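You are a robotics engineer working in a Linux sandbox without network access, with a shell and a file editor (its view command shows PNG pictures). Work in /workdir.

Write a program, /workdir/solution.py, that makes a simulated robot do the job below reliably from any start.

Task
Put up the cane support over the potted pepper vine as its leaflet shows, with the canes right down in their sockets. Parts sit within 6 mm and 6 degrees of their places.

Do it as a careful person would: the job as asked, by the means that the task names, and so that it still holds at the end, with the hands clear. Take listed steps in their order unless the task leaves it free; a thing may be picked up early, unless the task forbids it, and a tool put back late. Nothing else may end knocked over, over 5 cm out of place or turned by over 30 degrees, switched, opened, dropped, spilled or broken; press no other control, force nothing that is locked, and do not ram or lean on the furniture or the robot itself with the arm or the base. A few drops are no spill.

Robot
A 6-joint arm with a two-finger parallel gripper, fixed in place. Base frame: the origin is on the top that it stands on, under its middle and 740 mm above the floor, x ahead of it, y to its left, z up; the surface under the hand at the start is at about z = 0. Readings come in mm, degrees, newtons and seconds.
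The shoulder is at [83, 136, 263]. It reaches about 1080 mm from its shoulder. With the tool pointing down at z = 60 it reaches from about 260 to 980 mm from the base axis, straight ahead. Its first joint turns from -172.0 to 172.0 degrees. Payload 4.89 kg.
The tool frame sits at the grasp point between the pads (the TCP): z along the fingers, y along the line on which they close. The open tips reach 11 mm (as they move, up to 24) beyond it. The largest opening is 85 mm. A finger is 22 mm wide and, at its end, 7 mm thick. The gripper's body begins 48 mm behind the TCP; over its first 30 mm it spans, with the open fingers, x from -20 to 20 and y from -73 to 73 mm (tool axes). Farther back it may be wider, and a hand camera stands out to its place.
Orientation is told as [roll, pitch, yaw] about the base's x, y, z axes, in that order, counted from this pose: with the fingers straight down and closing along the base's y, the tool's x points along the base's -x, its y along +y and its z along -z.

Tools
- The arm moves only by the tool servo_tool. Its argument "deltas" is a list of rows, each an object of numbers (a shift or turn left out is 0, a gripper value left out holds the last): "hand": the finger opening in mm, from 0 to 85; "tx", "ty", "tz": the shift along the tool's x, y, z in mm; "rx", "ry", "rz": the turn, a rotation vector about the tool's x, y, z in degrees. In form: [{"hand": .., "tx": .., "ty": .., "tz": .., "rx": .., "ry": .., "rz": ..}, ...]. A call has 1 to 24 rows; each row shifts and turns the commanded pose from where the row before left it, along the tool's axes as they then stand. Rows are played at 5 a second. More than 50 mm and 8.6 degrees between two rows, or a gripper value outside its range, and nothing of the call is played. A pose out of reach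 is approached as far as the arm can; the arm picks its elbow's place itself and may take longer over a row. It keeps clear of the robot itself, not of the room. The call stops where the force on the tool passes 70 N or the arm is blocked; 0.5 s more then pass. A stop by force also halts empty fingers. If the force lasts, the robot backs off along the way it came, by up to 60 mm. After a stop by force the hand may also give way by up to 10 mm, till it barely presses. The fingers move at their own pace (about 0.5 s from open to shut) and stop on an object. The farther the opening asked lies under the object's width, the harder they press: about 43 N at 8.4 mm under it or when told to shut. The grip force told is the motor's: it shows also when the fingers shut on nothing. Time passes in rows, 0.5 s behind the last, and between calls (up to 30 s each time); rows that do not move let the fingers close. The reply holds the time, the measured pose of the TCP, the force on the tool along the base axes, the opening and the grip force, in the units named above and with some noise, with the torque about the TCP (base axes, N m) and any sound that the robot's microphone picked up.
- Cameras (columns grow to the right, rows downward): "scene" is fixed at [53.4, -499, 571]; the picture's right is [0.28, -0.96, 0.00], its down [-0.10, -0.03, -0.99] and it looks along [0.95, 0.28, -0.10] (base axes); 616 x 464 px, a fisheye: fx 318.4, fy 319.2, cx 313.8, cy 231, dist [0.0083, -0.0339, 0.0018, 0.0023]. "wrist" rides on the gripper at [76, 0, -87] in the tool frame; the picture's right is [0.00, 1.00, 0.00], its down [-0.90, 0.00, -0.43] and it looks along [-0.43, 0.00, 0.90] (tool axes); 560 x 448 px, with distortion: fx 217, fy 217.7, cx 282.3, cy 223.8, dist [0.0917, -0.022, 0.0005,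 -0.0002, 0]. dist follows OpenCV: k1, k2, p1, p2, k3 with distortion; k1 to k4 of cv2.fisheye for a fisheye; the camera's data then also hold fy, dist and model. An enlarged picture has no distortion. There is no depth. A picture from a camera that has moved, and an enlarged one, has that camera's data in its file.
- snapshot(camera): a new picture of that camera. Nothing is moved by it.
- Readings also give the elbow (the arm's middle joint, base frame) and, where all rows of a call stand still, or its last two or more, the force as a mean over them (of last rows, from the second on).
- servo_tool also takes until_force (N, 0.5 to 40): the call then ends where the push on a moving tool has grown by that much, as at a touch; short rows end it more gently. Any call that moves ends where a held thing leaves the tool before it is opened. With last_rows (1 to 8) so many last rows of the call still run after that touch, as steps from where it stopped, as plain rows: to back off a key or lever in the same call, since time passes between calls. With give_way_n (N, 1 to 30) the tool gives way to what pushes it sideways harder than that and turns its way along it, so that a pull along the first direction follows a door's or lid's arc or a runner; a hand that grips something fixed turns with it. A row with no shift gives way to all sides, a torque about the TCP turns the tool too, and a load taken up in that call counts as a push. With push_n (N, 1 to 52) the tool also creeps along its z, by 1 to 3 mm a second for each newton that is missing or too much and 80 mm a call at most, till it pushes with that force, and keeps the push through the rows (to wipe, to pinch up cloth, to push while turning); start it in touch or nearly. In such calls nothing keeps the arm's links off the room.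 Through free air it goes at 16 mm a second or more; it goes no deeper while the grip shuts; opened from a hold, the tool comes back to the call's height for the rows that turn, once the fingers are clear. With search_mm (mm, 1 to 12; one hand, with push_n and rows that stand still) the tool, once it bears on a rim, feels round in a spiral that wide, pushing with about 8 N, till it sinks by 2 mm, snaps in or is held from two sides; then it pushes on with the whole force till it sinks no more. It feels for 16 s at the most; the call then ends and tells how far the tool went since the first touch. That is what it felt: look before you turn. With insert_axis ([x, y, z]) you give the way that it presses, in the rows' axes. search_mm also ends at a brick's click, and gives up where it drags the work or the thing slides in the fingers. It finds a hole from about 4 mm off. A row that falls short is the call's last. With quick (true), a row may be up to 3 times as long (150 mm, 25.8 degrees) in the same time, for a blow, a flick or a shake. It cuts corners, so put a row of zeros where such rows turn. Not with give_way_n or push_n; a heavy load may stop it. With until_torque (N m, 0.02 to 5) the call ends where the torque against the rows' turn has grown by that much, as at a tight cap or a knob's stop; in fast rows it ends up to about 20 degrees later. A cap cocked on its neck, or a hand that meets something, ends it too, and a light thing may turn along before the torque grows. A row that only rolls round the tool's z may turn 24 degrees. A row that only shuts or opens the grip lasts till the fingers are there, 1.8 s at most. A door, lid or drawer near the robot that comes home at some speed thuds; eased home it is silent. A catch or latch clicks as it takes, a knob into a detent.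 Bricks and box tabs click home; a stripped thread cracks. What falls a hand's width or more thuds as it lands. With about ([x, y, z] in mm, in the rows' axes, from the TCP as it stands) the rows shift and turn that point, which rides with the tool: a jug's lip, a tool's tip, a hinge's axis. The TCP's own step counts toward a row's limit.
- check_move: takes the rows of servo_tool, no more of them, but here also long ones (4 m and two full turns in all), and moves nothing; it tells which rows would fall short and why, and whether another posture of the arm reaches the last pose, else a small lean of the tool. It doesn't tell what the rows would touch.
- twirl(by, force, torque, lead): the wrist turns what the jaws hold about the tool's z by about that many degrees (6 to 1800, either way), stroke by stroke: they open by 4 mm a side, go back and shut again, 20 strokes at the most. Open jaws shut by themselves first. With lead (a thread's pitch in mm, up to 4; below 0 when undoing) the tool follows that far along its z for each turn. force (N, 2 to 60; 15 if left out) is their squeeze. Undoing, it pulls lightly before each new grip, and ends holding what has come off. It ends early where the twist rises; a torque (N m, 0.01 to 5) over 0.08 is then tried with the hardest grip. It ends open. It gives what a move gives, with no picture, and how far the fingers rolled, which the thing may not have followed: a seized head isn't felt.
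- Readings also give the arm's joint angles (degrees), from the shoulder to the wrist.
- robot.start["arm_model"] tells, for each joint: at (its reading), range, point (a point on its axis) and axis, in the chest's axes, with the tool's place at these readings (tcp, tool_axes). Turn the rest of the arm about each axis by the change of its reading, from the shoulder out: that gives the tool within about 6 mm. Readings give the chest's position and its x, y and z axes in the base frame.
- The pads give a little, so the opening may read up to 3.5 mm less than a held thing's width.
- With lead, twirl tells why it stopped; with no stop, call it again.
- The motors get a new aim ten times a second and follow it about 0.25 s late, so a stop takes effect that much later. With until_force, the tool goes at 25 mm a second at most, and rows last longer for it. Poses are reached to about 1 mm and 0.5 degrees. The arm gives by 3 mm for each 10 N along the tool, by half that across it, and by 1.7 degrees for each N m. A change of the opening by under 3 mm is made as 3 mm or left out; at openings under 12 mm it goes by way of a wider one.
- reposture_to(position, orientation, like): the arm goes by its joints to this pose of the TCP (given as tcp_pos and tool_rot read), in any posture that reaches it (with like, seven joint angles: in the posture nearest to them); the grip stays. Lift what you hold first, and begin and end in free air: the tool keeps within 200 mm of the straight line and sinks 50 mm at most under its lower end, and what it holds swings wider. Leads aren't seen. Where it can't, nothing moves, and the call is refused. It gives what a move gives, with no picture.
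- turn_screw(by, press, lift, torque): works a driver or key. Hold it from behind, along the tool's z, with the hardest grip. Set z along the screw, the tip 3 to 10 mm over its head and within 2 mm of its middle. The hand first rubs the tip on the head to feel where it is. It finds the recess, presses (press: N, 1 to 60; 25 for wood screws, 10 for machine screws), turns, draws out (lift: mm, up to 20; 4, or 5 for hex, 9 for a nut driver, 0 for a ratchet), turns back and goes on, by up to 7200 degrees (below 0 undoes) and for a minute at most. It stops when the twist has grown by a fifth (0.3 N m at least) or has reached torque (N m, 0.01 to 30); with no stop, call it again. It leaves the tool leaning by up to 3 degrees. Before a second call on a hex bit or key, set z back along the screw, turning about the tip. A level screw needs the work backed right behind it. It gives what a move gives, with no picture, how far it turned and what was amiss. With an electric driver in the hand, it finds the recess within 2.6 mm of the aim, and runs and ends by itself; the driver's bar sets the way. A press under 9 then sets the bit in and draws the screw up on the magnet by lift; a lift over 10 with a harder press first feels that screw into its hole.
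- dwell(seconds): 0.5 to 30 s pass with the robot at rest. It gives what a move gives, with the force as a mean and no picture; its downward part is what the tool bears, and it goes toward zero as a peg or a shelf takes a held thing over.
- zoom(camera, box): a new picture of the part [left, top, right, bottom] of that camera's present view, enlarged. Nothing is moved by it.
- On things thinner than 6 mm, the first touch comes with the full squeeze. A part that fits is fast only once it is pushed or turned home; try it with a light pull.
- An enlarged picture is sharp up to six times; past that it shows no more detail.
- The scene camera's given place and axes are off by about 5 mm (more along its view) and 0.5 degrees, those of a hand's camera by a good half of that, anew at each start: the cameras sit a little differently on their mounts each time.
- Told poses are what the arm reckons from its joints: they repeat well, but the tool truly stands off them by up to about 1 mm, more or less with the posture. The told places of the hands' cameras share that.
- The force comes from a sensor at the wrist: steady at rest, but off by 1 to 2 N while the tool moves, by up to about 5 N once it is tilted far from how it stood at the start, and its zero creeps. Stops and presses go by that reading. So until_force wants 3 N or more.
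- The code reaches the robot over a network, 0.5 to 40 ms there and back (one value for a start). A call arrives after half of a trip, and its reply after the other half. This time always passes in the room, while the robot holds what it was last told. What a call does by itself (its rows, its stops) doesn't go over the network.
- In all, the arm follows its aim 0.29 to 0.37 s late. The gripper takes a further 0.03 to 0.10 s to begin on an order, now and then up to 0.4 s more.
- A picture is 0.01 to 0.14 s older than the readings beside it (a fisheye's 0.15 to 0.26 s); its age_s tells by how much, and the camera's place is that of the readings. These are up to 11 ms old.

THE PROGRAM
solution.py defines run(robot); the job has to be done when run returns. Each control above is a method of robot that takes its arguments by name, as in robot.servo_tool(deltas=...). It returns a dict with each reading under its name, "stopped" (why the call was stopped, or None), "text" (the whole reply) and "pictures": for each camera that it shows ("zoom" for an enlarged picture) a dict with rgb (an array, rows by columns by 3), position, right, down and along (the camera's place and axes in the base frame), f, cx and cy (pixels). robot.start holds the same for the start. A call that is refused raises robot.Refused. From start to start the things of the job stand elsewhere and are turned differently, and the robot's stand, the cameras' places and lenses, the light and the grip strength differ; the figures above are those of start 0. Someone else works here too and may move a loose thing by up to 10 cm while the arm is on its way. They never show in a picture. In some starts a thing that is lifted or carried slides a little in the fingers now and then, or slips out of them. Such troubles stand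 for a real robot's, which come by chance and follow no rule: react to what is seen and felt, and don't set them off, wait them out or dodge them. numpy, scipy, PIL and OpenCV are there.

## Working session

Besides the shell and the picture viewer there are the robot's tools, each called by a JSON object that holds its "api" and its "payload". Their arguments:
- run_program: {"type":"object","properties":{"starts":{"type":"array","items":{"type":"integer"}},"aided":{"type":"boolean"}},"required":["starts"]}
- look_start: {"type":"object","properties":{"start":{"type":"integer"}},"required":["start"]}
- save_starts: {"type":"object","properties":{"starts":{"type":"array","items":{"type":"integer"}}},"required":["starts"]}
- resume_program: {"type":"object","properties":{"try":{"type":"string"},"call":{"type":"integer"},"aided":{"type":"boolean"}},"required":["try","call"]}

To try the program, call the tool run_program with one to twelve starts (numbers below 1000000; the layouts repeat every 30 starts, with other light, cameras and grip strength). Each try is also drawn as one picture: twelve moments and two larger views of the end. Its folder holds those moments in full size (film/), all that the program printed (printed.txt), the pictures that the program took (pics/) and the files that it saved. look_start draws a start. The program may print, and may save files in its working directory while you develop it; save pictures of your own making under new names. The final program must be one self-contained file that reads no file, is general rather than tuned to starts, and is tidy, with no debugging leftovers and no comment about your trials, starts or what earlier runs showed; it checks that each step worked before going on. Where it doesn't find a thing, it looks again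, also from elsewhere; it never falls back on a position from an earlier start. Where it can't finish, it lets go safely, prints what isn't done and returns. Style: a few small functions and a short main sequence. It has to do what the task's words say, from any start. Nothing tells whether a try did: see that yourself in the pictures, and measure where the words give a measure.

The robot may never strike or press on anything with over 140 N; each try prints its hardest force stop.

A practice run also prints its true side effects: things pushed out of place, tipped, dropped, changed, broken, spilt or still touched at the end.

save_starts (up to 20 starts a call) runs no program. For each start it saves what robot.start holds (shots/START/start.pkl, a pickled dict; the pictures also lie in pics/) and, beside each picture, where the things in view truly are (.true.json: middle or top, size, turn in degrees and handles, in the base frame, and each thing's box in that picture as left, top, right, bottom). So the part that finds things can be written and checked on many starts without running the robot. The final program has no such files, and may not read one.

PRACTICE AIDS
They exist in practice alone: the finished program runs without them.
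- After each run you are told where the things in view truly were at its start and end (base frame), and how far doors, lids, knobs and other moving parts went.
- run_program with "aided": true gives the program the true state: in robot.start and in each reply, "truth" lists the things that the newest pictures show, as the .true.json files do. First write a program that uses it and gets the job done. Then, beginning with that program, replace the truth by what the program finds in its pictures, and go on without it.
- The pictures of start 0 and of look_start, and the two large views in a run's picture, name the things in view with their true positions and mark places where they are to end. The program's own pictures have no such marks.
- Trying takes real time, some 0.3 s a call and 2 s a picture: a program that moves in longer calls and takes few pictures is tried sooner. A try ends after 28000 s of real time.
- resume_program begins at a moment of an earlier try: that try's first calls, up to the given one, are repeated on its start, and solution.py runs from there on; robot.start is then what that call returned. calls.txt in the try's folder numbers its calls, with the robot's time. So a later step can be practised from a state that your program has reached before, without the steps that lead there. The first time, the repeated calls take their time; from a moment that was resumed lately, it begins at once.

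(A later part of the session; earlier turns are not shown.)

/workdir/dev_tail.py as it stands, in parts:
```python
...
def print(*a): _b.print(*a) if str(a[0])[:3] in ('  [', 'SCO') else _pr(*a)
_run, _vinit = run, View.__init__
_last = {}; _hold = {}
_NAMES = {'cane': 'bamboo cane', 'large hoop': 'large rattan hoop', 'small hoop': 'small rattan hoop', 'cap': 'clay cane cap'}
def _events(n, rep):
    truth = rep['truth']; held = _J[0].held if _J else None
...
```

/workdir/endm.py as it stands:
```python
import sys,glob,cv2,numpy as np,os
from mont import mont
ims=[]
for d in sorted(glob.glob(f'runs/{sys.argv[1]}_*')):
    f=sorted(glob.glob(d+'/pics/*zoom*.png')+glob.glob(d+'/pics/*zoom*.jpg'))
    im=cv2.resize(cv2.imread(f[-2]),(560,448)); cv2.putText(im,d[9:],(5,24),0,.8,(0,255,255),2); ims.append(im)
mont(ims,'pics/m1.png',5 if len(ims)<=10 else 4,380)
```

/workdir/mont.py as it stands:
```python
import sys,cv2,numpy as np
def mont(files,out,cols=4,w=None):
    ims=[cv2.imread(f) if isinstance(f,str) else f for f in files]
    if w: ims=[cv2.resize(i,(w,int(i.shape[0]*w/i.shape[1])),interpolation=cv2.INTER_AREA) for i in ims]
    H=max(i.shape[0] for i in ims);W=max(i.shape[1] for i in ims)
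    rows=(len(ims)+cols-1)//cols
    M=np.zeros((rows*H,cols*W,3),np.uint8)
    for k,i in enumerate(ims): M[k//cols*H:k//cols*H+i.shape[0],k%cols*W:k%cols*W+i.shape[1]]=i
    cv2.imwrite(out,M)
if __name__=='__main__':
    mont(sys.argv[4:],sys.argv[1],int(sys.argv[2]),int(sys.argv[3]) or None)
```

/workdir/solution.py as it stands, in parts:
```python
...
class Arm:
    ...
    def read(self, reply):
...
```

{"api": "run_program", "payload": {"starts": [4040,4041,4042,4043,4044,4045,4046,4047,4048,4049,4061,4091]}}

```text
start 4040: the program ran to its end; ended at 476 s after 323 calls; force stops 0; side effects: none; picture: runs/072_start4040/film.png
truly, at the start (base frame, mm): pepper vine pot middle [372.0, -321.0, 84.0], turned -172.0 degrees; bamboo cane middle [698.0, -220.0, 120.0], turned -179.0 degrees; bamboo cane middle [699.0, -285.0, 120.0], turned -179.0 degrees; bamboo cane middle [701.0, -350.0, 120.0], turned -179.0 degrees; large rattan hoop middle [167.0, -369.0, 16.0], turned 175.0 degrees; small rattan hoop middle [585.0, -344.0, 16.0], turned 178.0 degrees; clay cane cap middle [521.0, -147.0, 17.0], turned 32.0 degrees; cane holder middle [700.0, -285.0, 23.0], turned -179.0 degrees; small hoop rest middle [585.0, -344.0, 6.0], turned 178.0 degrees
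truly, at the end (base frame, mm): pepper vine pot middle [372.0, -321.0, 84.0], turned -172.0 degrees; bamboo cane middle [377.0, -357.0, 142.0], turned 83.0 degrees; bamboo cane middle [401.0, -298.0, 142.0], turned -24.0 degrees; bamboo cane middle [338.0, -307.0, 142.0], turned 81.0 degrees; large rattan hoop middle [373.0, -320.0, 130.0], turned 178.0 degrees; small rattan hoop middle [372.0, -321.0, 189.0], turned -165.0 degrees; clay cane cap middle [372.0, -321.0, 244.0], turned 1.0 degrees
The cane support is up.

start 4041: the program ran to its end; ended at 788 s after 515 calls; force stops 0; side effects: none; picture: runs/072_start4041/film.png
truly, at the start (base frame, mm): pepper vine pot middle [324.0, -482.0, 84.0], turned -93.0 degrees; bamboo cane middle [322.0, -162.0, 120.0], turned -91.0 degrees; bamboo cane middle [387.0, -163.0, 120.0], turned -91.0 degrees; bamboo cane middle [452.0, -165.0, 120.0], turned -91.0 degrees; large rattan hoop middle [306.0, -667.0, 16.0], turned -93.0 degrees; small rattan hoop middle [543.0, -443.0, 16.0], turned -113.0 degrees; clay cane cap middle [156.0, -362.0, 17.0], turned 162.0 degrees
truly, at the end (base frame, mm): pepper vine pot middle [324.0, -482.0, 84.0], turned -93.0 degrees; bamboo cane middle [308.0, -449.0, 142.0], turned -162.0 degrees; bamboo cane middle [304.0, -513.0, 142.0], turned 172.0 degrees; bamboo cane middle [361.0, -485.0, 142.0], turned -95.0 degrees; large rattan hoop middle [324.0, -482.0, 130.0], turned -171.0 degrees; small rattan hoop middle [324.0, -482.0, 188.0], turned -139.0 degrees; clay cane cap middle [325.0, -483.0, 244.0], turned 179.0 degrees
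Trouble: a move fell short (stopped in row 5: the held thing left the tool).
Trouble: a move fell short (stopped in row 4: the held thing left the tool).
Trouble: a move fell short (stopped in row 7: the held thing left the tool).
Trouble: there is no room for the hand.
The cane support is up.

start 4042: the program ran to its end; ended at 472 s after 316 calls; force stops 0; side effects: none; picture: runs/072_start4042/film.png
truly, at the start (base frame, mm): pepper vine pot middle [368.0, -337.0, 84.0], turned -175.0 degrees; bamboo cane middle [583.0, -144.0, 120.0], turned -128.0 degrees; bamboo cane middle [635.0, -184.0, 120.0], turned -128.0 degrees; bamboo cane middle [686.0, -224.0, 120.0], turned -128.0 degrees; large rattan hoop middle [184.0, -396.0, 16.0], turned 175.0 degrees; small rattan hoop middle [577.0, -413.0, 16.0], turned -157.0 degrees; clay cane cap middle [688.0, -338.0, 17.0], turned 104.0 degrees; large hoop rest middle [184.0, -396.0, 6.0], turned 175.0 degrees; pepper vine support leaflet middle [63.0, -576.0, 133.0], turned 178.0 degrees; small hoop rest middle [577.0, -413.0, 6.0], turned -157.0 degrees; cane holder middle [635.0, -184.0, 23.0], turned -128.0 degrees
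truly, at the end (base frame, mm): pepper vine pot middle [368.0, -337.0, 84.0], turned -175.0 degrees; bamboo cane middle [398.0, -316.0, 142.0], turned -1.0 degrees; bamboo cane middle [335.0, -321.0, 142.0], turned 118.0 degrees; bamboo cane middle [372.0, -374.0, 142.0], turned 155.0 degrees; large rattan hoop middle [368.0, -337.0, 130.0], turned -164.0 degrees; small rattan hoop middle [368.0, -337.0, 188.0], turned -177.0 degrees; clay cane cap middle [368.0, -336.0, 244.0], turned 80.0 degrees
The cane support is up.

start 4043: the program ran to its end; ended at 494 s after 347 calls; force stops 0; side effects: none; picture: runs/072_start4043/film.png
truly, at the start (base frame, mm): pepper vine pot middle [373.0, -192.0, 84.0], turned -177.0 degrees; bamboo cane middle [664.0, -205.0, 120.0], turned -145.0 degrees; bamboo cane middle [702.0, -258.0, 120.0], turned -145.0 degrees; bamboo cane middle [739.0, -311.0, 120.0], turned -145.0 degrees; large rattan hoop middle [200.0, -252.0, 16.0], turned -178.0 degrees; small rattan hoop middle [540.0, -380.0, 16.0], turned 178.0 degrees; clay cane cap middle [542.0, -62.0, 17.0], turned 97.0 degrees
truly, at the end (base frame, mm): pepper vine pot middle [337.0, -138.0, 84.0], turned -176.0 degrees; bamboo cane middle [367.0, -117.0, 142.0], turned -2.0 degrees; bamboo cane middle [304.0, -121.0, 142.0], turned 100.0 degrees; bamboo cane middle [340.0, -175.0, 142.0], turned 129.0 degrees; large rattan hoop middle [337.0, -138.0, 131.0], turned -165.0 degrees; small rattan hoop middle [337.0, -138.0, 189.0], turned -146.0 degrees; clay cane cap middle [337.0, -139.0, 244.0], turned 109.0 degrees
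Trouble: the pictures of the pot don't agree.
The cane support is up.

start 4044: the program ran to its end; ended at 526 s after 354 calls; force stops 0; side effects: none; picture: runs/072_start4044/film.png
truly, at the start (base frame, mm): pepper vine pot middle [337.0, -482.0, 84.0], turned -100.0 degrees; bamboo cane middle [289.0, -224.0, 120.0], turned -90.0 degrees; bamboo cane middle [354.0, -224.0, 120.0], turned -90.0 degrees; bamboo cane middle [419.0, -224.0, 120.0], turned -90.0 degrees; large rattan hoop middle [354.0, -690.0, 16.0], turned -117.0 degrees; small rattan hoop middle [387.0, -310.0, 16.0], turned -90.0 degrees; clay cane cap middle [504.0, -423.0, 17.0], turned 16.0 degrees; cane holder middle [354.0, -223.0, 23.0], turned -90.0 degrees; small hoop rest middle [387.0, -310.0, 6.0], turned -90.0 degrees
truly, at the end (base frame, mm): pepper vine pot middle [337.0, -482.0, 84.0], turned -100.0 degrees; bamboo cane middle [314.0, -510.0, 142.0], turned -161.0 degrees; bamboo cane middle [324.0, -447.0, 142.0], turned -150.0 degrees; bamboo cane middle [373.0, -488.0, 142.0], turned -95.0 degrees; large rattan hoop middle [337.0, -482.0, 130.0], turned -59.0 degrees; small rattan hoop middle [337.0, -482.0, 188.0], turned -102.0 degrees; clay cane cap middle [336.0, -481.0, 244.0], turned -1.0 degrees
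Trouble: a move fell short (stopped in row 5: the held thing left the tool).
The cane support is up.

start 4045: the program ran to its end; ended at 470 s after 310 calls; force stops 0; side effects: none; picture: runs/072_start4045/film.png
truly, at the start (base frame, mm): pepper vine pot middle [416.0, -361.0, 84.0], turned 180.0 degrees; bamboo cane middle [690.0, -315.0, 120.0], turned 173.0 degrees; bamboo cane middle [682.0, -379.0, 120.0], turned 173.0 degrees; bamboo cane middle [674.0, -444.0, 120.0], turned 173.0 degrees; large rattan hoop middle [228.0, -289.0, 16.0], turned -156.0 degrees; small rattan hoop middle [575.0, -477.0, 16.0], turned -178.0 degrees; clay cane cap middle [470.0, -524.0, 17.0], turned -142.0 degrees; large hoop rest middle [228.0, -289.0, 6.0], turned -156.0 degrees; cane holder middle [683.0, -379.0, 23.0], turned 173.0 degrees; small hoop rest middle [575.0, -477.0, 6.0], turned -178.0 degrees
truly, at the end (base frame, mm): pepper vine pot middle [416.0, -361.0, 84.0], turned 180.0 degrees; bamboo cane middle [415.0, -397.0, 142.0], turned 74.0 degrees; bamboo cane middle [448.0, -342.0, 142.0], turned -34.0 degrees; bamboo cane middle [384.0, -342.0, 142.0], turned 68.0 degrees; large rattan hoop middle [416.0, -361.0, 131.0], turned 150.0 degrees; small rattan hoop middle [416.0, -361.0, 189.0], turned -177.0 degrees; clay cane cap middle [415.0, -361.0, 244.0], turned -117.0 degrees
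The cane support is up.

start 4046: the program ran to its end; ended at 448 s after 312 calls; force stops 0; side effects: none; picture: runs/072_start4046/film.png
truly, at the start (base frame, mm): pepper vine pot middle [416.0, -361.0, 84.0], turned 178.0 degrees; bamboo cane middle [677.0, -318.0, 120.0], turned -150.0 degrees; bamboo cane middle [710.0, -374.0, 120.0], turned -150.0 degrees; bamboo cane middle [742.0, -430.0, 120.0], turned -150.0 degrees; large rattan hoop middle [235.0, -269.0, 16.0], turned 164.0 degrees; small rattan hoop middle [460.0, -545.0, 16.0], turned 156.0 degrees; clay cane cap middle [610.0, -212.0, 17.0], turned 159.0 degrees; large hoop rest middle [235.0, -269.0, 6.0], turned 164.0 degrees
truly, at the end (base frame, mm): pepper vine pot middle [416.0, -361.0, 84.0], turned 178.0 degrees; bamboo cane middle [448.0, -342.0, 142.0], turned -3.0 degrees; bamboo cane middle [384.0, -341.0, 142.0], turned 95.0 degrees; bamboo cane middle [414.0, -397.0, 142.0], turned 118.0 degrees; large rattan hoop middle [416.0, -361.0, 131.0], turned -124.0 degrees; small rattan hoop middle [416.0, -361.0, 189.0], turned 131.0 degrees; clay cane cap middle [415.0, -361.0, 244.0], turned 131.0 degrees
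The cane support is up.

start 4047: the program ran to its end; ended at 486 s after 318 calls; force stops 0; side effects: none; picture: runs/072_start4047/film.png
truly, at the start (base frame, mm): pepper vine pot middle [475.0, -241.0, 84.0], turned 176.0 degrees; bamboo cane middle [755.0, -171.0, 120.0], turned -174.0 degrees; bamboo cane middle [762.0, -235.0, 120.0], turned -174.0 degrees; bamboo cane middle [768.0, -300.0, 120.0], turned -174.0 degrees; large rattan hoop middle [276.0, -270.0, 16.0], turned -173.0 degrees; small rattan hoop middle [639.0, -304.0, 16.0], turned -167.0 degrees; clay cane cap middle [630.0, -83.0, 17.0], turned -21.0 degrees; small hoop rest middle [639.0, -304.0, 6.0], turned -167.0 degrees; pepper vine support leaflet middle [200.0, -487.0, 133.0], turned 180.0 degrees; large hoop rest middle [276.0, -270.0, 6.0], turned -173.0 degrees; cane holder middle [762.0, -235.0, 23.0], turned -174.0 degrees
truly, at the end (base frame, mm): pepper vine pot middle [475.0, -241.0, 84.0], turned 176.0 degrees; bamboo cane middle [444.0, -220.0, 142.0], turned 69.0 degrees; bamboo cane middle [508.0, -225.0, 142.0], turned -51.0 degrees; bamboo cane middle [472.0, -278.0, 142.0], turned 87.0 degrees; large rattan hoop middle [475.0, -241.0, 130.0], turned -49.0 degrees; small rattan hoop middle [475.0, -241.0, 188.0], turned -73.0 degrees; clay cane cap middle [473.0, -240.0, 244.0], turned -50.0 degrees
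The cane support is up.

start 4048: the program ran to its end; ended at 478 s after 315 calls; force stops 0; side effects: none; picture: runs/072_start4048/film.png
truly, at the start (base frame, mm): pepper vine pot middle [420.0, -352.0, 84.0], turned -169.0 degrees; bamboo cane middle [706.0, -163.0, 120.0], turned 166.0 degrees; bamboo cane middle [690.0, -226.0, 120.0], turned 166.0 degrees; bamboo cane middle [674.0, -289.0, 120.0], turned 166.0 degrees; large rattan hoop middle [228.0, -281.0, 16.0], turned -173.0 degrees; small rattan hoop middle [601.0, -431.0, 16.0], turned -180.0 degrees; clay cane cap middle [698.0, -455.0, 17.0], turned 40.0 degrees; pepper vine support leaflet middle [192.0, -580.0, 133.0], turned 178.0 degrees; large hoop rest middle [228.0, -281.0, 6.0], turned -173.0 degrees
truly, at the end (base frame, mm): pepper vine pot middle [420.0, -352.0, 84.0], turned -169.0 degrees; bamboo cane middle [426.0, -389.0, 142.0], turned 64.0 degrees; bamboo cane middle [385.0, -340.0, 142.0], turned 64.0 degrees; bamboo cane middle [447.0, -328.0, 142.0], turned -22.0 degrees; large rattan hoop middle [420.0, -352.0, 130.0], turned 152.0 degrees; small rattan hoop middle [420.0, -352.0, 188.0], turned 130.0 degrees; clay cane cap middle [418.0, -353.0, 244.0], turned 26.0 degrees
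The cane support is up.

start 4049: the program ran to its end; ended at 472 s after 310 calls; force stops 0; side effects: none; picture: runs/072_start4049/film.png
truly, at the start (base frame, mm): pepper vine pot middle [469.0, -266.0, 84.0], turned 175.0 degrees; bamboo cane middle [762.0, -188.0, 120.0], turned -150.0 degrees; bamboo cane middle [795.0, -244.0, 120.0], turned -150.0 degrees; bamboo cane middle [827.0, -300.0, 120.0], turned -150.0 degrees; large rattan hoop middle [266.0, -316.0, 16.0], turned -149.0 degrees; small rattan hoop middle [554.0, -440.0, 16.0], turned 178.0 degrees; clay cane cap middle [585.0, -55.0, 17.0], turned 48.0 degrees; large hoop rest middle [266.0, -316.0, 6.0], turned -149.0 degrees; small hoop rest middle [554.0, -440.0, 6.0], turned 178.0 degrees
truly, at the end (base frame, mm): pepper vine pot middle [469.0, -266.0, 84.0], turned 175.0 degrees; bamboo cane middle [502.0, -251.0, 142.0], turned -28.0 degrees; bamboo cane middle [439.0, -245.0, 142.0], turned 93.0 degrees; bamboo cane middle [466.0, -303.0, 142.0], turned 100.0 degrees; large rattan hoop middle [469.0, -266.0, 130.0], turned -154.0 degrees; small rattan hoop middle [469.0, -267.0, 188.0], turned 142.0 degrees; clay cane cap middle [469.0, -267.0, 244.0], turned 22.0 degrees
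The cane support is up.

start 4061: the program ran to its end; ended at 506 s after 336 calls; force stops 0; side effects: none; picture: runs/072_start4061/film.png
truly, at the start (base frame, mm): pepper vine pot middle [360.0, -474.0, 84.0], turned -89.0 degrees; bamboo cane middle [159.0, -263.0, 120.0], turned -99.0 degrees; bamboo cane middle [223.0, -274.0, 120.0], turned -99.0 degrees; bamboo cane middle [287.0, -284.0, 120.0], turned -99.0 degrees; large rattan hoop middle [268.0, -698.0, 16.0], turned -123.0 degrees; small rattan hoop middle [425.0, -326.0, 16.0], turned -92.0 degrees; clay cane cap middle [190.0, -567.0, 17.0], turned -84.0 degrees
truly, at the end (base frame, mm): pepper vine pot middle [342.0, -564.0, 84.0], turned -89.0 degrees; bamboo cane middle [325.0, -597.0, 142.0], turned -162.0 degrees; bamboo cane middle [324.0, -533.0, 142.0], turned -155.0 degrees; bamboo cane middle [379.0, -564.0, 142.0], turned -107.0 degrees; large rattan hoop middle [343.0, -564.0, 131.0], turned -54.0 degrees; small rattan hoop middle [343.0, -564.0, 189.0], turned -68.0 degrees; clay cane cap middle [342.0, -564.0, 244.0], turned -69.0 degrees; pepper vine support leaflet middle [573.0, -768.0, 133.0], turned -89.0 degrees
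Trouble: the pictures of the pot don't agree.
The cane support is up.

start 4091: the program ran to its end; ended at 664 s after 425 calls; force stops 0; side effects: none; picture: runs/072_start4091/film.png
truly, at the start (base frame, mm): pepper vine pot middle [360.0, -474.0, 84.0], turned -89.0 degrees; bamboo cane middle [159.0, -263.0, 120.0], turned -99.0 degrees; bamboo cane middle [223.0, -274.0, 120.0], turned -99.0 degrees; bamboo cane middle [287.0, -284.0, 120.0], turned -99.0 degrees; large rattan hoop middle [268.0, -698.0, 16.0], turned -123.0 degrees; small rattan hoop middle [425.0, -326.0, 16.0], turned -92.0 degrees; clay cane cap middle [190.0, -567.0, 17.0], turned -84.0 degrees; cane holder middle [223.0, -273.0, 23.0], turned -99.0 degrees
truly, at the end (base frame, mm): pepper vine pot middle [360.0, -474.0, 84.0], turned -89.0 degrees; bamboo cane middle [342.0, -506.0, 142.0], turned -173.0 degrees; bamboo cane middle [341.0, -443.0, 142.0], turned -156.0 degrees; bamboo cane middle [397.0, -474.0, 142.0], turned 83.0 degrees; large rattan hoop middle [360.0, -474.0, 130.0], turned -54.0 degrees; small rattan hoop middle [360.0, -474.0, 188.0], turned -118.0 degrees; clay cane cap middle [360.0, -475.0, 244.0], turned -66.0 degrees
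Trouble: a move fell short (stopped in row 1: the held thing left the tool).
Trouble: a move fell short (stopped in row 5: the held thing left the tool).
The cane support is up.
```

```bash
cd /workdir; python3 endm.py 072
```

```text
(no output)
```

View /workdir/pics/m1.png

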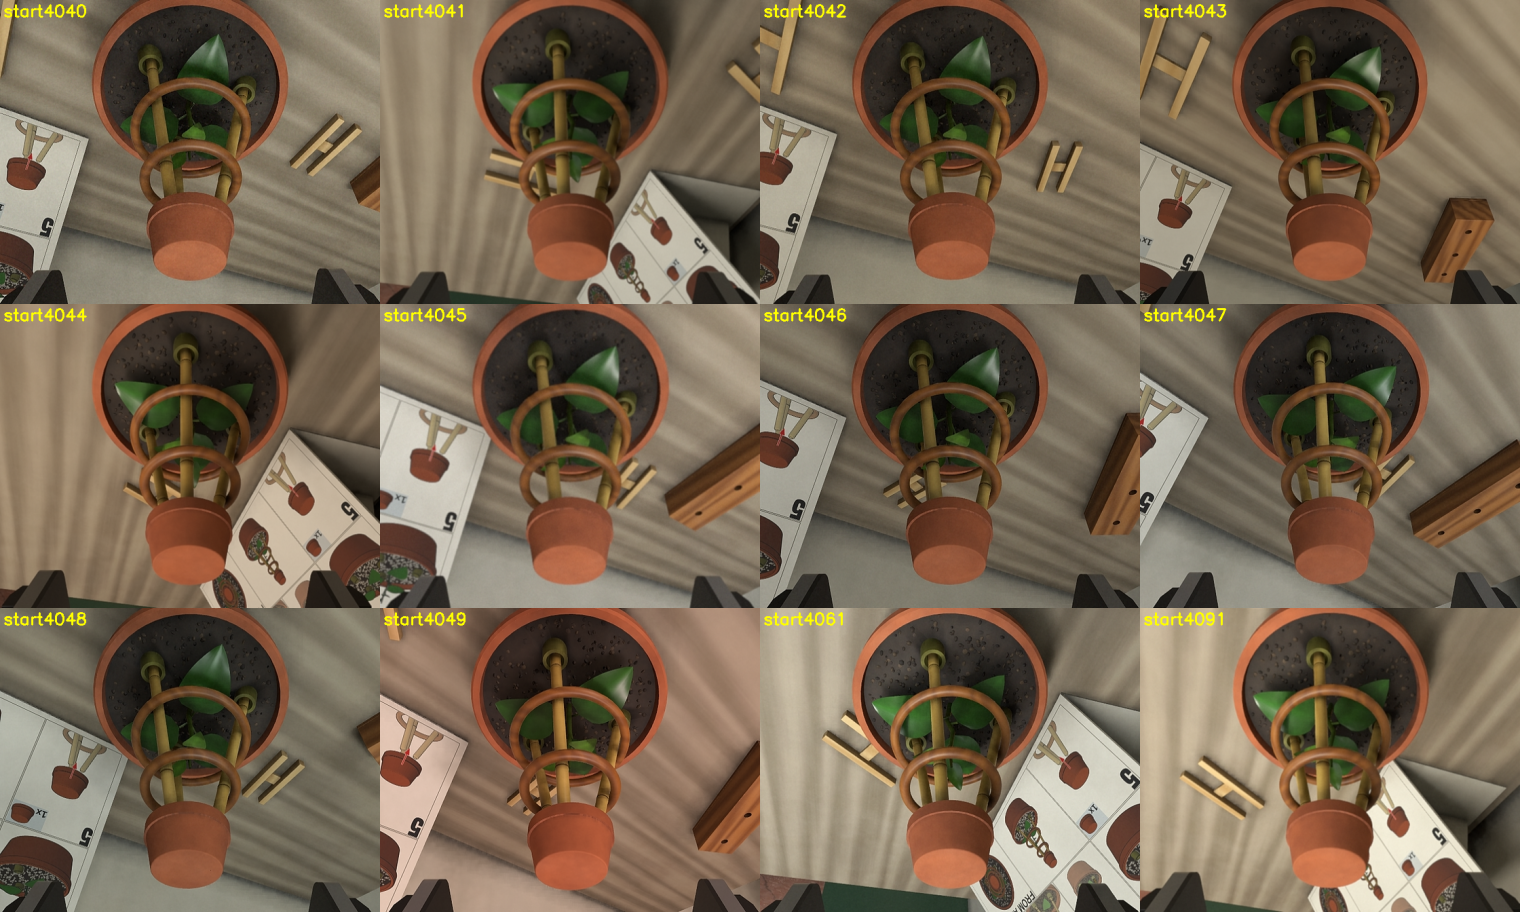

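{"api": "run_program", "payload": {"starts": [4050,4051,4052,4053,4054,4055,4056,4057,4058]}}

```text
start 4050: the program ran to its end; ended at 460 s after 310 calls; force stops 0; side effects: none; picture: runs/073_start4050/film.png
truly, at the start (base frame, mm): pepper vine pot middle [468.0, -354.0, 84.0], turned -180.0 degrees; bamboo cane middle [741.0, -224.0, 120.0], turned -171.0 degrees; bamboo cane middle [751.0, -288.0, 120.0], turned -171.0 degrees; bamboo cane middle [762.0, -352.0, 120.0], turned -171.0 degrees; large rattan hoop middle [288.0, -385.0, 16.0], turned -151.0 degrees; small rattan hoop middle [643.0, -416.0, 16.0], turned 174.0 degrees; clay cane cap middle [572.0, -207.0, 17.0], turned -38.0 degrees; cane holder middle [752.0, -288.0, 23.0], turned -171.0 degrees
truly, at the end (base frame, mm): pepper vine pot middle [468.0, -354.0, 84.0], turned -180.0 degrees; bamboo cane middle [468.0, -391.0, 142.0], turned 91.0 degrees; bamboo cane middle [500.0, -335.0, 142.0], turned -22.0 degrees; bamboo cane middle [436.0, -335.0, 142.0], turned 87.0 degrees; large rattan hoop middle [468.0, -354.0, 130.0], turned -152.0 degrees; small rattan hoop middle [468.0, -354.0, 189.0], turned 143.0 degrees; clay cane cap middle [469.0, -354.0, 244.0], turned -62.0 degrees
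The cane support is up.

start 4051: the program ran to its end; ended at 579 s after 415 calls; force stops 0; side effects: none; picture: runs/073_start4051/film.png
truly, at the start (base frame, mm): pepper vine pot middle [329.0, -287.0, 84.0], turned -179.0 degrees; bamboo cane middle [609.0, -123.0, 120.0], turned 178.0 degrees; bamboo cane middle [607.0, -188.0, 120.0], turned 178.0 degrees; bamboo cane middle [604.0, -253.0, 120.0], turned 178.0 degrees; large rattan hoop middle [148.0, -274.0, 16.0], turned -151.0 degrees; small rattan hoop middle [354.0, -478.0, 16.0], turned 151.0 degrees; clay cane cap middle [378.0, -74.0, 17.0], turned -138.0 degrees; small hoop rest middle [354.0, -478.0, 6.0], turned 151.0 degrees
truly, at the end (base frame, mm): pepper vine pot middle [337.0, -209.0, 84.0], turned -177.0 degrees; bamboo cane middle [339.0, -246.0, 142.0], turned 78.0 degrees; bamboo cane middle [368.0, -189.0, 142.0], turned -28.0 degrees; bamboo cane middle [304.0, -192.0, 142.0], turned 73.0 degrees; large rattan hoop middle [337.0, -209.0, 130.0], turned -119.0 degrees; small rattan hoop middle [337.0, -209.0, 188.0], turned 137.0 degrees; clay cane cap middle [337.0, -210.0, 244.0], turned -165.0 degrees
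Trouble: the pictures of the pot don't agree.
Trouble: the small hoop isn't seen in its place.
The cane support is up.

start 4052: the program ran to its end; ended at 473 s after 335 calls; force stops 0; side effects: none; picture: runs/073_start4052/film.png
truly, at the start (base frame, mm): pepper vine pot middle [419.0, -311.0, 84.0], turned 174.0 degrees; bamboo cane middle [631.0, -119.0, 120.0], turned -132.0 degrees; bamboo cane middle [679.0, -163.0, 120.0], turned -132.0 degrees; bamboo cane middle [727.0, -207.0, 120.0], turned -132.0 degrees; large rattan hoop middle [215.0, -312.0, 16.0], turned 165.0 degrees; small rattan hoop middle [496.0, -479.0, 16.0], turned -155.0 degrees; clay cane cap middle [514.0, -129.0, 17.0], turned 73.0 degrees; cane holder middle [679.0, -163.0, 23.0], turned -132.0 degrees
truly, at the end (base frame, mm): pepper vine pot middle [419.0, -311.0, 84.0], turned 174.0 degrees; bamboo cane middle [452.0, -295.0, 142.0], turned -10.0 degrees; bamboo cane middle [389.0, -290.0, 142.0], turned 92.0 degrees; bamboo cane middle [415.0, -347.0, 142.0], turned 114.0 degrees; large rattan hoop middle [419.0, -311.0, 131.0], turned 157.0 degrees; small rattan hoop middle [419.0, -311.0, 188.0], turned 154.0 degrees; clay cane cap middle [420.0, -311.0, 244.0], turned 42.0 degrees
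The cane support is up.

start 4053: the program ran to its end; ended at 491 s after 345 calls; force stops 0; side effects: none; picture: runs/073_start4053/film.png
truly, at the start (base frame, mm): pepper vine pot middle [417.0, -353.0, 84.0], turned -178.0 degrees; bamboo cane middle [716.0, -322.0, 120.0], turned -174.0 degrees; bamboo cane middle [723.0, -387.0, 120.0], turned -174.0 degrees; bamboo cane middle [730.0, -452.0, 120.0], turned -174.0 degrees; large rattan hoop middle [220.0, -395.0, 16.0], turned -176.0 degrees; small rattan hoop middle [574.0, -462.0, 16.0], turned 168.0 degrees; clay cane cap middle [611.0, -262.0, 17.0], turned 6.0 degrees; pepper vine support leaflet middle [144.0, -573.0, 133.0], turned 179.0 degrees; large hoop rest middle [220.0, -395.0, 6.0], turned -176.0 degrees; small hoop rest middle [574.0, -462.0, 6.0], turned 168.0 degrees
truly, at the end (base frame, mm): pepper vine pot middle [475.0, -379.0, 84.0], turned -177.0 degrees; bamboo cane middle [505.0, -359.0, 142.0], turned -19.0 degrees; bamboo cane middle [442.0, -362.0, 142.0], turned 89.0 degrees; bamboo cane middle [477.0, -416.0, 142.0], turned 98.0 degrees; large rattan hoop middle [474.0, -379.0, 130.0], turned 148.0 degrees; small rattan hoop middle [474.0, -379.0, 189.0], turned 155.0 degrees; clay cane cap middle [476.0, -380.0, 244.0], turned 20.0 degrees
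Trouble: the pictures of the pot don't agree.
The cane support is up.

start 4054: the program ran to its end; ended at 476 s after 319 calls; force stops 0; side effects: none; picture: runs/073_start4054/film.png
truly, at the start (base frame, mm): pepper vine pot middle [464.0, -341.0, 84.0], turned -178.0 degrees; bamboo cane middle [759.0, -245.0, 120.0], turned 173.0 degrees; bamboo cane middle [751.0, -310.0, 120.0], turned 173.0 degrees; bamboo cane middle [743.0, -374.0, 120.0], turned 173.0 degrees; large rattan hoop middle [282.0, -319.0, 16.0], turned -177.0 degrees; small rattan hoop middle [579.0, -515.0, 16.0], turned -157.0 degrees; clay cane cap middle [570.0, -118.0, 17.0], turned 168.0 degrees; pepper vine support leaflet middle [230.0, -572.0, 133.0], turned -180.0 degrees; large hoop rest middle [282.0, -319.0, 6.0], turned -177.0 degrees
truly, at the end (base frame, mm): pepper vine pot middle [464.0, -341.0, 84.0], turned -178.0 degrees; bamboo cane middle [465.0, -378.0, 142.0], turned 77.0 degrees; bamboo cane middle [431.0, -324.0, 142.0], turned 75.0 degrees; bamboo cane middle [495.0, -322.0, 142.0], turned -31.0 degrees; large rattan hoop middle [464.0, -341.0, 130.0], turned -159.0 degrees; small rattan hoop middle [464.0, -341.0, 188.0], turned 156.0 degrees; clay cane cap middle [465.0, -341.0, 244.0], turned 145.0 degrees; pepper vine support leaflet middle [230.0, -572.0, 133.0], turned -180.0 degrees
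The cane support is up.

start 4055: the program ran to its end; ended at 456 s after 314 calls; force stops 0; side effects: none; picture: runs/073_start4055/film.png
truly, at the start (base frame, mm): pepper vine pot middle [461.0, -251.0, 84.0], turned 177.0 degrees; bamboo cane middle [728.0, -228.0, 120.0], turned -155.0 degrees; bamboo cane middle [755.0, -287.0, 120.0], turned -155.0 degrees; bamboo cane middle [783.0, -346.0, 120.0], turned -155.0 degrees; large rattan hoop middle [264.0, -286.0, 16.0], turned 178.0 degrees; small rattan hoop middle [615.0, -377.0, 16.0], turned -179.0 degrees; clay cane cap middle [626.0, -175.0, 17.0], turned -150.0 degrees; small hoop rest middle [615.0, -377.0, 6.0], turned -179.0 degrees; large hoop rest middle [264.0, -286.0, 6.0], turned 178.0 degrees; pepper vine support leaflet middle [219.0, -526.0, 133.0], turned 177.0 degrees; cane holder middle [756.0, -287.0, 23.0], turned -155.0 degrees
truly, at the end (base frame, mm): pepper vine pot middle [461.0, -251.0, 84.0], turned 177.0 degrees; bamboo cane middle [493.0, -233.0, 142.0], turned -25.0 degrees; bamboo cane middle [430.0, -231.0, 142.0], turned 86.0 degrees; bamboo cane middle [459.0, -288.0, 142.0], turned 99.0 degrees; large rattan hoop middle [461.0, -251.0, 131.0], turned -168.0 degrees; small rattan hoop middle [461.0, -251.0, 189.0], turned 164.0 degrees; clay cane cap middle [461.0, -251.0, 244.0], turned -178.0 degrees
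The cane support is up.

start 4056: the program ran to its end; ended at 449 s after 317 calls; force stops 0; side effects: none; picture: runs/073_start4056/film.png
truly, at the start (base frame, mm): pepper vine pot middle [507.0, -165.0, 84.0], turned -49.0 degrees; bamboo cane middle [246.0, 21.0, 120.0], turned -63.0 degrees; bamboo cane middle [304.0, 50.0, 120.0], turned -63.0 degrees; bamboo cane middle [362.0, 80.0, 120.0], turned -63.0 degrees; large rattan hoop middle [628.0, -357.0, 16.0], turned -77.0 degrees; small rattan hoop middle [598.0, 20.0, 16.0], turned -76.0 degrees; clay cane cap middle [300.0, -241.0, 17.0], turned 162.0 degrees; cane holder middle [304.0, 50.0, 23.0], turned -63.0 degrees; small hoop rest middle [598.0, 20.0, 6.0], turned -76.0 degrees
truly, at the end (base frame, mm): pepper vine pot middle [507.0, -165.0, 84.0], turned -49.0 degrees; bamboo cane middle [514.0, -201.0, 142.0], turned -138.0 degrees; bamboo cane middle [472.0, -153.0, 142.0], turned -116.0 degrees; bamboo cane middle [535.0, -141.0, 142.0], turned -87.0 degrees; large rattan hoop middle [507.0, -165.0, 131.0], turned -19.0 degrees; small rattan hoop middle [507.0, -164.0, 188.0], turned -100.0 degrees; clay cane cap middle [508.0, -166.0, 244.0], turned -166.0 degrees
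The cane support is up.

start 4057: the program ran to its end; ended at 451 s after 311 calls; force stops 0; side effects: none; picture: runs/073_start4057/film.png
truly, at the start (base frame, mm): pepper vine pot middle [591.0, -101.0, 84.0], turned -49.0 degrees; bamboo cane middle [322.0, -35.0, 120.0], turned -30.0 degrees; bamboo cane middle [354.0, 21.0, 120.0], turned -30.0 degrees; bamboo cane middle [387.0, 77.0, 120.0], turned -30.0 degrees; large rattan hoop middle [688.0, -298.0, 16.0], turned -43.0 degrees; small rattan hoop middle [544.0, 81.0, 16.0], turned -63.0 degrees; clay cane cap middle [432.0, -185.0, 17.0], turned -55.0 degrees; small hoop rest middle [544.0, 81.0, 6.0], turned -63.0 degrees; cane holder middle [354.0, 21.0, 23.0], turned -30.0 degrees; large hoop rest middle [688.0, -298.0, 6.0], turned -43.0 degrees
truly, at the end (base frame, mm): pepper vine pot middle [591.0, -101.0, 84.0], turned -49.0 degrees; bamboo cane middle [599.0, -137.0, 142.0], turned -112.0 degrees; bamboo cane middle [619.0, -76.0, 142.0], turned 145.0 degrees; bamboo cane middle [557.0, -89.0, 142.0], turned -161.0 degrees; large rattan hoop middle [592.0, -100.0, 130.0], turned -85.0 degrees; small rattan hoop middle [592.0, -101.0, 188.0], turned -91.0 degrees; clay cane cap middle [592.0, -100.0, 244.0], turned -33.0 degrees
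The cane support is up.

start 4058: the program ran to its end; ended at 450 s after 319 calls; force stops 0; side effects: none; picture: runs/073_start4058/film.png
truly, at the start (base frame, mm): pepper vine pot middle [371.0, -359.0, 84.0], turned -174.0 degrees; bamboo cane middle [670.0, -383.0, 120.0], turned 173.0 degrees; bamboo cane middle [662.0, -448.0, 120.0], turned 173.0 degrees; bamboo cane middle [654.0, -512.0, 120.0], turned 173.0 degrees; large rattan hoop middle [154.0, -296.0, 16.0], turned 173.0 degrees; small rattan hoop middle [550.0, -486.0, 16.0], turned -165.0 degrees; clay cane cap middle [392.0, -198.0, 17.0], turned 29.0 degrees; pepper vine support leaflet middle [88.0, -575.0, 133.0], turned 180.0 degrees; large hoop rest middle [154.0, -296.0, 6.0], turned 173.0 degrees
truly, at the end (base frame, mm): pepper vine pot middle [371.0, -359.0, 84.0], turned -174.0 degrees; bamboo cane middle [401.0, -338.0, 142.0], turned -27.0 degrees; bamboo cane middle [338.0, -343.0, 142.0], turned 73.0 degrees; bamboo cane middle [375.0, -396.0, 142.0], turned 108.0 degrees; large rattan hoop middle [371.0, -359.0, 131.0], turned 140.0 degrees; small rattan hoop middle [371.0, -359.0, 189.0], turned -161.0 degrees; clay cane cap middle [372.0, -359.0, 244.0], turned 19.0 degrees
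The cane support is up.
```

{"api": "run_program", "payload": {"starts": [4059,4060,4062,4063,4064,4065,4066,4067,4068,4069]}}

```text
start 4059: the program ran to its end; ended at 537 s after 358 calls; force stops 0; side effects: none; picture: runs/074_start4059/film.png
truly, at the start (base frame, mm): pepper vine pot middle [310.0, -483.0, 84.0], turned -100.0 degrees; bamboo cane middle [363.0, -193.0, 120.0], turned -86.0 degrees; bamboo cane middle [427.0, -188.0, 120.0], turned -86.0 degrees; bamboo cane middle [492.0, -184.0, 120.0], turned -86.0 degrees; large rattan hoop middle [340.0, -688.0, 16.0], turned -86.0 degrees; small rattan hoop middle [351.0, -301.0, 16.0], turned -108.0 degrees; clay cane cap middle [561.0, -439.0, 17.0], turned 52.0 degrees
truly, at the end (base frame, mm): pepper vine pot middle [310.0, -483.0, 84.0], turned -100.0 degrees; bamboo cane middle [298.0, -447.0, 142.0], turned -174.0 degrees; bamboo cane middle [286.0, -511.0, 142.0], turned 178.0 degrees; bamboo cane middle [346.0, -489.0, 142.0], turned -113.0 degrees; large rattan hoop middle [310.0, -482.0, 131.0], turned -28.0 degrees; small rattan hoop middle [310.0, -483.0, 190.0], turned -100.0 degrees; clay cane cap middle [310.0, -482.0, 244.0], turned 27.0 degrees
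Trouble: a move fell short (stopped in row 1: the held thing left the tool).
The cane support is up.

start 4060: the program ran to its end; ended at 496 s after 325 calls; force stops 0; side effects: none; picture: runs/074_start4060/film.png
truly, at the start (base frame, mm): pepper vine pot middle [466.0, -284.0, 84.0], turned 180.0 degrees; bamboo cane middle [759.0, -203.0, 120.0], turned -171.0 degrees; bamboo cane middle [769.0, -267.0, 120.0], turned -171.0 degrees; bamboo cane middle [779.0, -331.0, 120.0], turned -171.0 degrees; large rattan hoop middle [285.0, -222.0, 16.0], turned -146.0 degrees; small rattan hoop middle [586.0, -444.0, 16.0], turned 158.0 degrees; clay cane cap middle [542.0, -118.0, 17.0], turned -86.0 degrees; pepper vine support leaflet middle [176.0, -524.0, 133.0], turned -178.0 degrees; small hoop rest middle [586.0, -444.0, 6.0], turned 158.0 degrees
truly, at the end (base frame, mm): pepper vine pot middle [466.0, -284.0, 84.0], turned 180.0 degrees; bamboo cane middle [435.0, -265.0, 142.0], turned 69.0 degrees; bamboo cane middle [498.0, -265.0, 142.0], turned -30.0 degrees; bamboo cane middle [466.0, -321.0, 142.0], turned 94.0 degrees; large rattan hoop middle [467.0, -284.0, 131.0], turned -94.0 degrees; small rattan hoop middle [467.0, -284.0, 190.0], turned 133.0 degrees; clay cane cap middle [467.0, -285.0, 244.0], turned -112.0 degrees
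The cane support is up.

start 4062: the program ran to its end; ended at 478 s after 319 calls; force stops 0; side effects: none; picture: runs/074_start4062/film.png
truly, at the start (base frame, mm): pepper vine pot middle [475.0, -335.0, 84.0], turned 176.0 degrees; bamboo cane middle [749.0, -316.0, 120.0], turned -159.0 degrees; bamboo cane middle [772.0, -376.0, 120.0], turned -159.0 degrees; bamboo cane middle [795.0, -437.0, 120.0], turned -159.0 degrees; large rattan hoop middle [265.0, -282.0, 16.0], turned -172.0 degrees; small rattan hoop middle [622.0, -513.0, 16.0], turned -174.0 degrees; clay cane cap middle [559.0, -127.0, 17.0], turned -97.0 degrees; cane holder middle [772.0, -376.0, 23.0], turned -159.0 degrees
truly, at the end (base frame, mm): pepper vine pot middle [475.0, -335.0, 84.0], turned 176.0 degrees; bamboo cane middle [508.0, -319.0, 142.0], turned -25.0 degrees; bamboo cane middle [445.0, -315.0, 142.0], turned 92.0 degrees; bamboo cane middle [473.0, -372.0, 142.0], turned 100.0 degrees; large rattan hoop middle [475.0, -336.0, 130.0], turned 138.0 degrees; small rattan hoop middle [475.0, -335.0, 188.0], turned 130.0 degrees; clay cane cap middle [475.0, -335.0, 244.0], turned -124.0 degrees
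The cane support is up.

start 4063: the program ran to its end; ended at 477 s after 317 calls; force stops 0; side effects: none; picture: runs/074_start4063/film.png
truly, at the start (base frame, mm): pepper vine pot middle [462.0, -271.0, 84.0], turned -175.0 degrees; bamboo cane middle [746.0, -320.0, 120.0], turned 173.0 degrees; bamboo cane middle [738.0, -384.0, 120.0], turned 173.0 degrees; bamboo cane middle [731.0, -449.0, 120.0], turned 173.0 degrees; large rattan hoop middle [248.0, -248.0, 16.0], turned -172.0 degrees; small rattan hoop middle [630.0, -348.0, 16.0], turned 170.0 degrees; clay cane cap middle [551.0, -511.0, 17.0], turned 177.0 degrees
truly, at the end (base frame, mm): pepper vine pot middle [462.0, -271.0, 84.0], turned -175.0 degrees; bamboo cane middle [492.0, -249.0, 142.0], turned -26.0 degrees; bamboo cane middle [428.0, -255.0, 142.0], turned 76.0 degrees; bamboo cane middle [464.0, -308.0, 142.0], turned 95.0 degrees; large rattan hoop middle [462.0, -271.0, 131.0], turned 139.0 degrees; small rattan hoop middle [462.0, -271.0, 189.0], turned -169.0 degrees; clay cane cap middle [462.0, -272.0, 244.0], turned -174.0 degrees
The cane support is up.

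start 4064: the program ran to its end; ended at 483 s after 325 calls; force stops 0; side effects: none; picture: runs/074_start4064/film.png
truly, at the start (base frame, mm): pepper vine pot middle [372.0, -347.0, 84.0], turned -178.0 degrees; bamboo cane middle [646.0, -183.0, 120.0], turned -167.0 degrees; bamboo cane middle [661.0, -246.0, 120.0], turned -167.0 degrees; bamboo cane middle [676.0, -309.0, 120.0], turned -167.0 degrees; large rattan hoop middle [175.0, -331.0, 16.0], turned 168.0 degrees; small rattan hoop middle [529.0, -430.0, 16.0], turned 174.0 degrees; clay cane cap middle [315.0, -161.0, 17.0], turned 7.0 degrees; cane holder middle [662.0, -246.0, 23.0], turned -167.0 degrees
truly, at the end (base frame, mm): pepper vine pot middle [372.0, -347.0, 84.0], turned -178.0 degrees; bamboo cane middle [374.0, -384.0, 142.0], turned 93.0 degrees; bamboo cane middle [340.0, -330.0, 142.0], turned 92.0 degrees; bamboo cane middle [404.0, -327.0, 142.0], turned -21.0 degrees; large rattan hoop middle [373.0, -348.0, 130.0], turned -161.0 degrees; small rattan hoop middle [373.0, -348.0, 188.0], turned 147.0 degrees; clay cane cap middle [372.0, -347.0, 244.0], turned 6.0 degrees
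The cane support is up.

start 4065: the program ran to its end; ended at 462 s after 313 calls; force stops 0; side effects: none; picture: runs/074_start4065/film.png
truly, at the start (base frame, mm): pepper vine pot middle [470.0, -285.0, 84.0], turned 180.0 degrees; bamboo cane middle [794.0, -130.0, 120.0], turned 168.0 degrees; bamboo cane middle [781.0, -194.0, 120.0], turned 168.0 degrees; bamboo cane middle [767.0, -258.0, 120.0], turned 168.0 degrees; large rattan hoop middle [257.0, -293.0, 16.0], turned 146.0 degrees; small rattan hoop middle [656.0, -329.0, 16.0], turned -148.0 degrees; clay cane cap middle [512.0, -68.0, 17.0], turned 87.0 degrees; large hoop rest middle [257.0, -293.0, 6.0], turned 146.0 degrees
truly, at the end (base frame, mm): pepper vine pot middle [470.0, -285.0, 84.0], turned 180.0 degrees; bamboo cane middle [470.0, -322.0, 142.0], turned 59.0 degrees; bamboo cane middle [438.0, -267.0, 142.0], turned 53.0 degrees; bamboo cane middle [502.0, -267.0, 142.0], turned -52.0 degrees; large rattan hoop middle [470.0, -285.0, 130.0], turned 154.0 degrees; small rattan hoop middle [470.0, -285.0, 188.0], turned -177.0 degrees; clay cane cap middle [470.0, -286.0, 244.0], turned 63.0 degrees
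The cane support is up.

start 4066: the program ran to its end; ended at 488 s after 323 calls; force stops 0; side effects: none; picture: runs/074_start4066/film.png
truly, at the start (base frame, mm): pepper vine pot middle [412.0, -308.0, 84.0], turned 178.0 degrees; bamboo cane middle [680.0, -150.0, 120.0], turned -162.0 degrees; bamboo cane middle [700.0, -211.0, 120.0], turned -162.0 degrees; bamboo cane middle [719.0, -273.0, 120.0], turned -162.0 degrees; large rattan hoop middle [224.0, -393.0, 16.0], turned 166.0 degrees; small rattan hoop middle [603.0, -420.0, 16.0], turned 169.0 degrees; clay cane cap middle [403.0, -462.0, 17.0], turned 8.0 degrees; pepper vine support leaflet middle [112.0, -586.0, 133.0], turned -179.0 degrees; large hoop rest middle [224.0, -393.0, 6.0], turned 166.0 degrees
truly, at the end (base frame, mm): pepper vine pot middle [412.0, -308.0, 84.0], turned 178.0 degrees; bamboo cane middle [411.0, -345.0, 142.0], turned 87.0 degrees; bamboo cane middle [444.0, -291.0, 142.0], turned -23.0 degrees; bamboo cane middle [381.0, -289.0, 142.0], turned 85.0 degrees; large rattan hoop middle [412.0, -308.0, 130.0], turned 148.0 degrees; small rattan hoop middle [412.0, -308.0, 188.0], turned 145.0 degrees; clay cane cap middle [413.0, -309.0, 244.0], turned 20.0 degrees
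The cane support is up.

start 4067: the program ran to its end; ended at 495 s after 324 calls; force stops 0; side effects: none; picture: runs/074_start4067/film.png
truly, at the start (base frame, mm): pepper vine pot middle [473.0, -300.0, 84.0], turned -178.0 degrees; bamboo cane middle [690.0, -158.0, 120.0], turned -179.0 degrees; bamboo cane middle [690.0, -223.0, 120.0], turned -179.0 degrees; bamboo cane middle [691.0, -288.0, 120.0], turned -179.0 degrees; large rattan hoop middle [271.0, -250.0, 16.0], turned 175.0 degrees; small rattan hoop middle [568.0, -457.0, 16.0], turned -173.0 degrees; clay cane cap middle [544.0, -117.0, 17.0], turned 128.0 degrees; large hoop rest middle [271.0, -250.0, 6.0], turned 175.0 degrees; cane holder middle [691.0, -223.0, 23.0], turned -179.0 degrees
truly, at the end (base frame, mm): pepper vine pot middle [473.0, -300.0, 84.0], turned -178.0 degrees; bamboo cane middle [474.0, -337.0, 142.0], turned 77.0 degrees; bamboo cane middle [440.0, -283.0, 142.0], turned 72.0 degrees; bamboo cane middle [504.0, -280.0, 142.0], turned -21.0 degrees; large rattan hoop middle [473.0, -300.0, 131.0], turned 169.0 degrees; small rattan hoop middle [473.0, -300.0, 189.0], turned 156.0 degrees; clay cane cap middle [474.0, -300.0, 244.0], turned 105.0 degrees
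The cane support is up.

start 4068: the program ran to its end; ended at 460 s after 318 calls; force stops 0; side effects: none; picture: runs/074_start4068/film.png
truly, at the start (base frame, mm): pepper vine pot middle [420.0, -360.0, 84.0], turned -177.0 degrees; bamboo cane middle [683.0, -382.0, 120.0], turned -129.0 degrees; bamboo cane middle [734.0, -422.0, 120.0], turned -129.0 degrees; bamboo cane middle [785.0, -463.0, 120.0], turned -129.0 degrees; large rattan hoop middle [210.0, -312.0, 16.0], turned -173.0 degrees; small rattan hoop middle [583.0, -409.0, 16.0], turned -172.0 degrees; clay cane cap middle [481.0, -198.0, 17.0], turned 93.0 degrees; large hoop rest middle [210.0, -312.0, 6.0], turned -173.0 degrees; pepper vine support leaflet middle [90.0, -573.0, 133.0], turned -179.0 degrees
truly, at the end (base frame, mm): pepper vine pot middle [420.0, -360.0, 84.0], turned -177.0 degrees; bamboo cane middle [387.0, -344.0, 142.0], turned 116.0 degrees; bamboo cane middle [422.0, -397.0, 142.0], turned 135.0 degrees; large rattan hoop middle [420.0, -361.0, 130.0], turned 143.0 degrees; small rattan hoop middle [419.0, -361.0, 188.0], turned -170.0 degrees; clay cane cap middle [420.0, -361.0, 244.0], turned 76.0 degrees
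The cane support is up.

start 4069: the program ran to its end; ended at 506 s after 335 calls; force stops 0; side effects: none; picture: runs/074_start4069/film.png
truly, at the start (base frame, mm): pepper vine pot middle [301.0, -479.0, 84.0], turned -85.0 degrees; bamboo cane middle [319.0, -145.0, 120.0], turned -101.0 degrees; bamboo cane middle [383.0, -157.0, 120.0], turned -101.0 degrees; bamboo cane middle [446.0, -169.0, 120.0], turned -101.0 degrees; large rattan hoop middle [313.0, -699.0, 16.0], turned -97.0 degrees; small rattan hoop middle [478.0, -393.0, 16.0], turned -119.0 degrees; clay cane cap middle [149.0, -448.0, 17.0], turned 5.0 degrees; cane holder middle [383.0, -157.0, 23.0], turned -101.0 degrees; small hoop rest middle [478.0, -393.0, 6.0], turned -119.0 degrees
truly, at the end (base frame, mm): pepper vine pot middle [353.0, -526.0, 84.0], turned -85.0 degrees; bamboo cane middle [337.0, -559.0, 142.0], turned 153.0 degrees; bamboo cane middle [332.0, -496.0, 142.0], turned 115.0 degrees; bamboo cane middle [389.0, -523.0, 142.0], turned 89.0 degrees; large rattan hoop middle [353.0, -527.0, 130.0], turned -146.0 degrees; small rattan hoop middle [353.0, -526.0, 188.0], turned -122.0 degrees; clay cane cap middle [353.0, -527.0, 244.0], turned 29.0 degrees
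Trouble: the pictures of the pot don't agree.
The cane support is up.
```

```bash
cd /workdir; python3 - <<'E'
import glob,cv2
from mont import mont
ims=[]
def add(f,d):
    im=cv2.resize(cv2.imread(f),(560,448)); cv2.putText(im,d[9:],(5,30),0,1,(0,255,255),2); ims.append(im)
for d in sorted(glob.glob('runs/07[34]_*')):
    f=sorted(glob.glob(d+'/pics/*zoom*.png'))
    for x in (f[-3:] if '4068' in d else f[-2:-1]): add(x,d)
mont(ims,'pics/m1.png',7,270)
E
cmp solution.py final_v3.py && echo same; cmp solution.py runs/074_start4069/solution.py && echo "same as run"; grep -n -i "open(\|pickle\|truth\|debug\|import \|print(" solution.py; grep -n "#" solution.py | grep -i "trial\|run \|start [0-9]\|earlier\|layout"; python3 - <<'E'
import ast,re
s=open('/workdir/solution.py').read(); t=ast.parse(s)
names={n.name for n in ast.walk(t) if isinstance(n,(ast.FunctionDef,ast.ClassDef))}|{x.id for n in t.body if isinstance(n,ast.Assign) for g in n.targets for x in ast.walk(g) if isinstance(x,ast.Name)}|{a.asname or a.name for n in t.body if isinstance(n,(ast.Import,ast.ImportFrom)) for a in n.names}
print('unused:',[n for n in names if len(re.findall(r'\b'+n+r'\b',s))<2], 'longest line',max(map(len,s.splitlines())))
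E
grep -c "held thing left" runs/07[234]*/printed.txt | grep -v ":0"; grep -l "don't agree" runs/07[234]*/printed.txt
```

```text
same
same as run
5:from contextlib import suppress
6:from dataclasses import dataclass, replace
7:from itertools import combinations, product
9:import cv2
10:import numpy as np
11:from scipy.ndimage import gaussian_filter1d, median_filter
12:from scipy.spatial.distance import cdist
13:from scipy.spatial.transform import Rotation
1134:            print(f"Trouble: {trouble}.")
1141:        print(f"The hand isn't clear: {trouble}.")
1143:    print(f"Not in place: {', '.join(left)}." if left else "The cane support is up.")
unused: ['run'] longest line 100
runs/072_start4041/printed.txt:3
runs/072_start4044/printed.txt:1
runs/072_start4091/printed.txt:2
runs/074_start4059/printed.txt:1
runs/072_start4043/printed.txt
runs/072_start4061/printed.txt
runs/073_start4051/printed.txt
runs/073_start4053/printed.txt
runs/074_start4069/printed.txt
```

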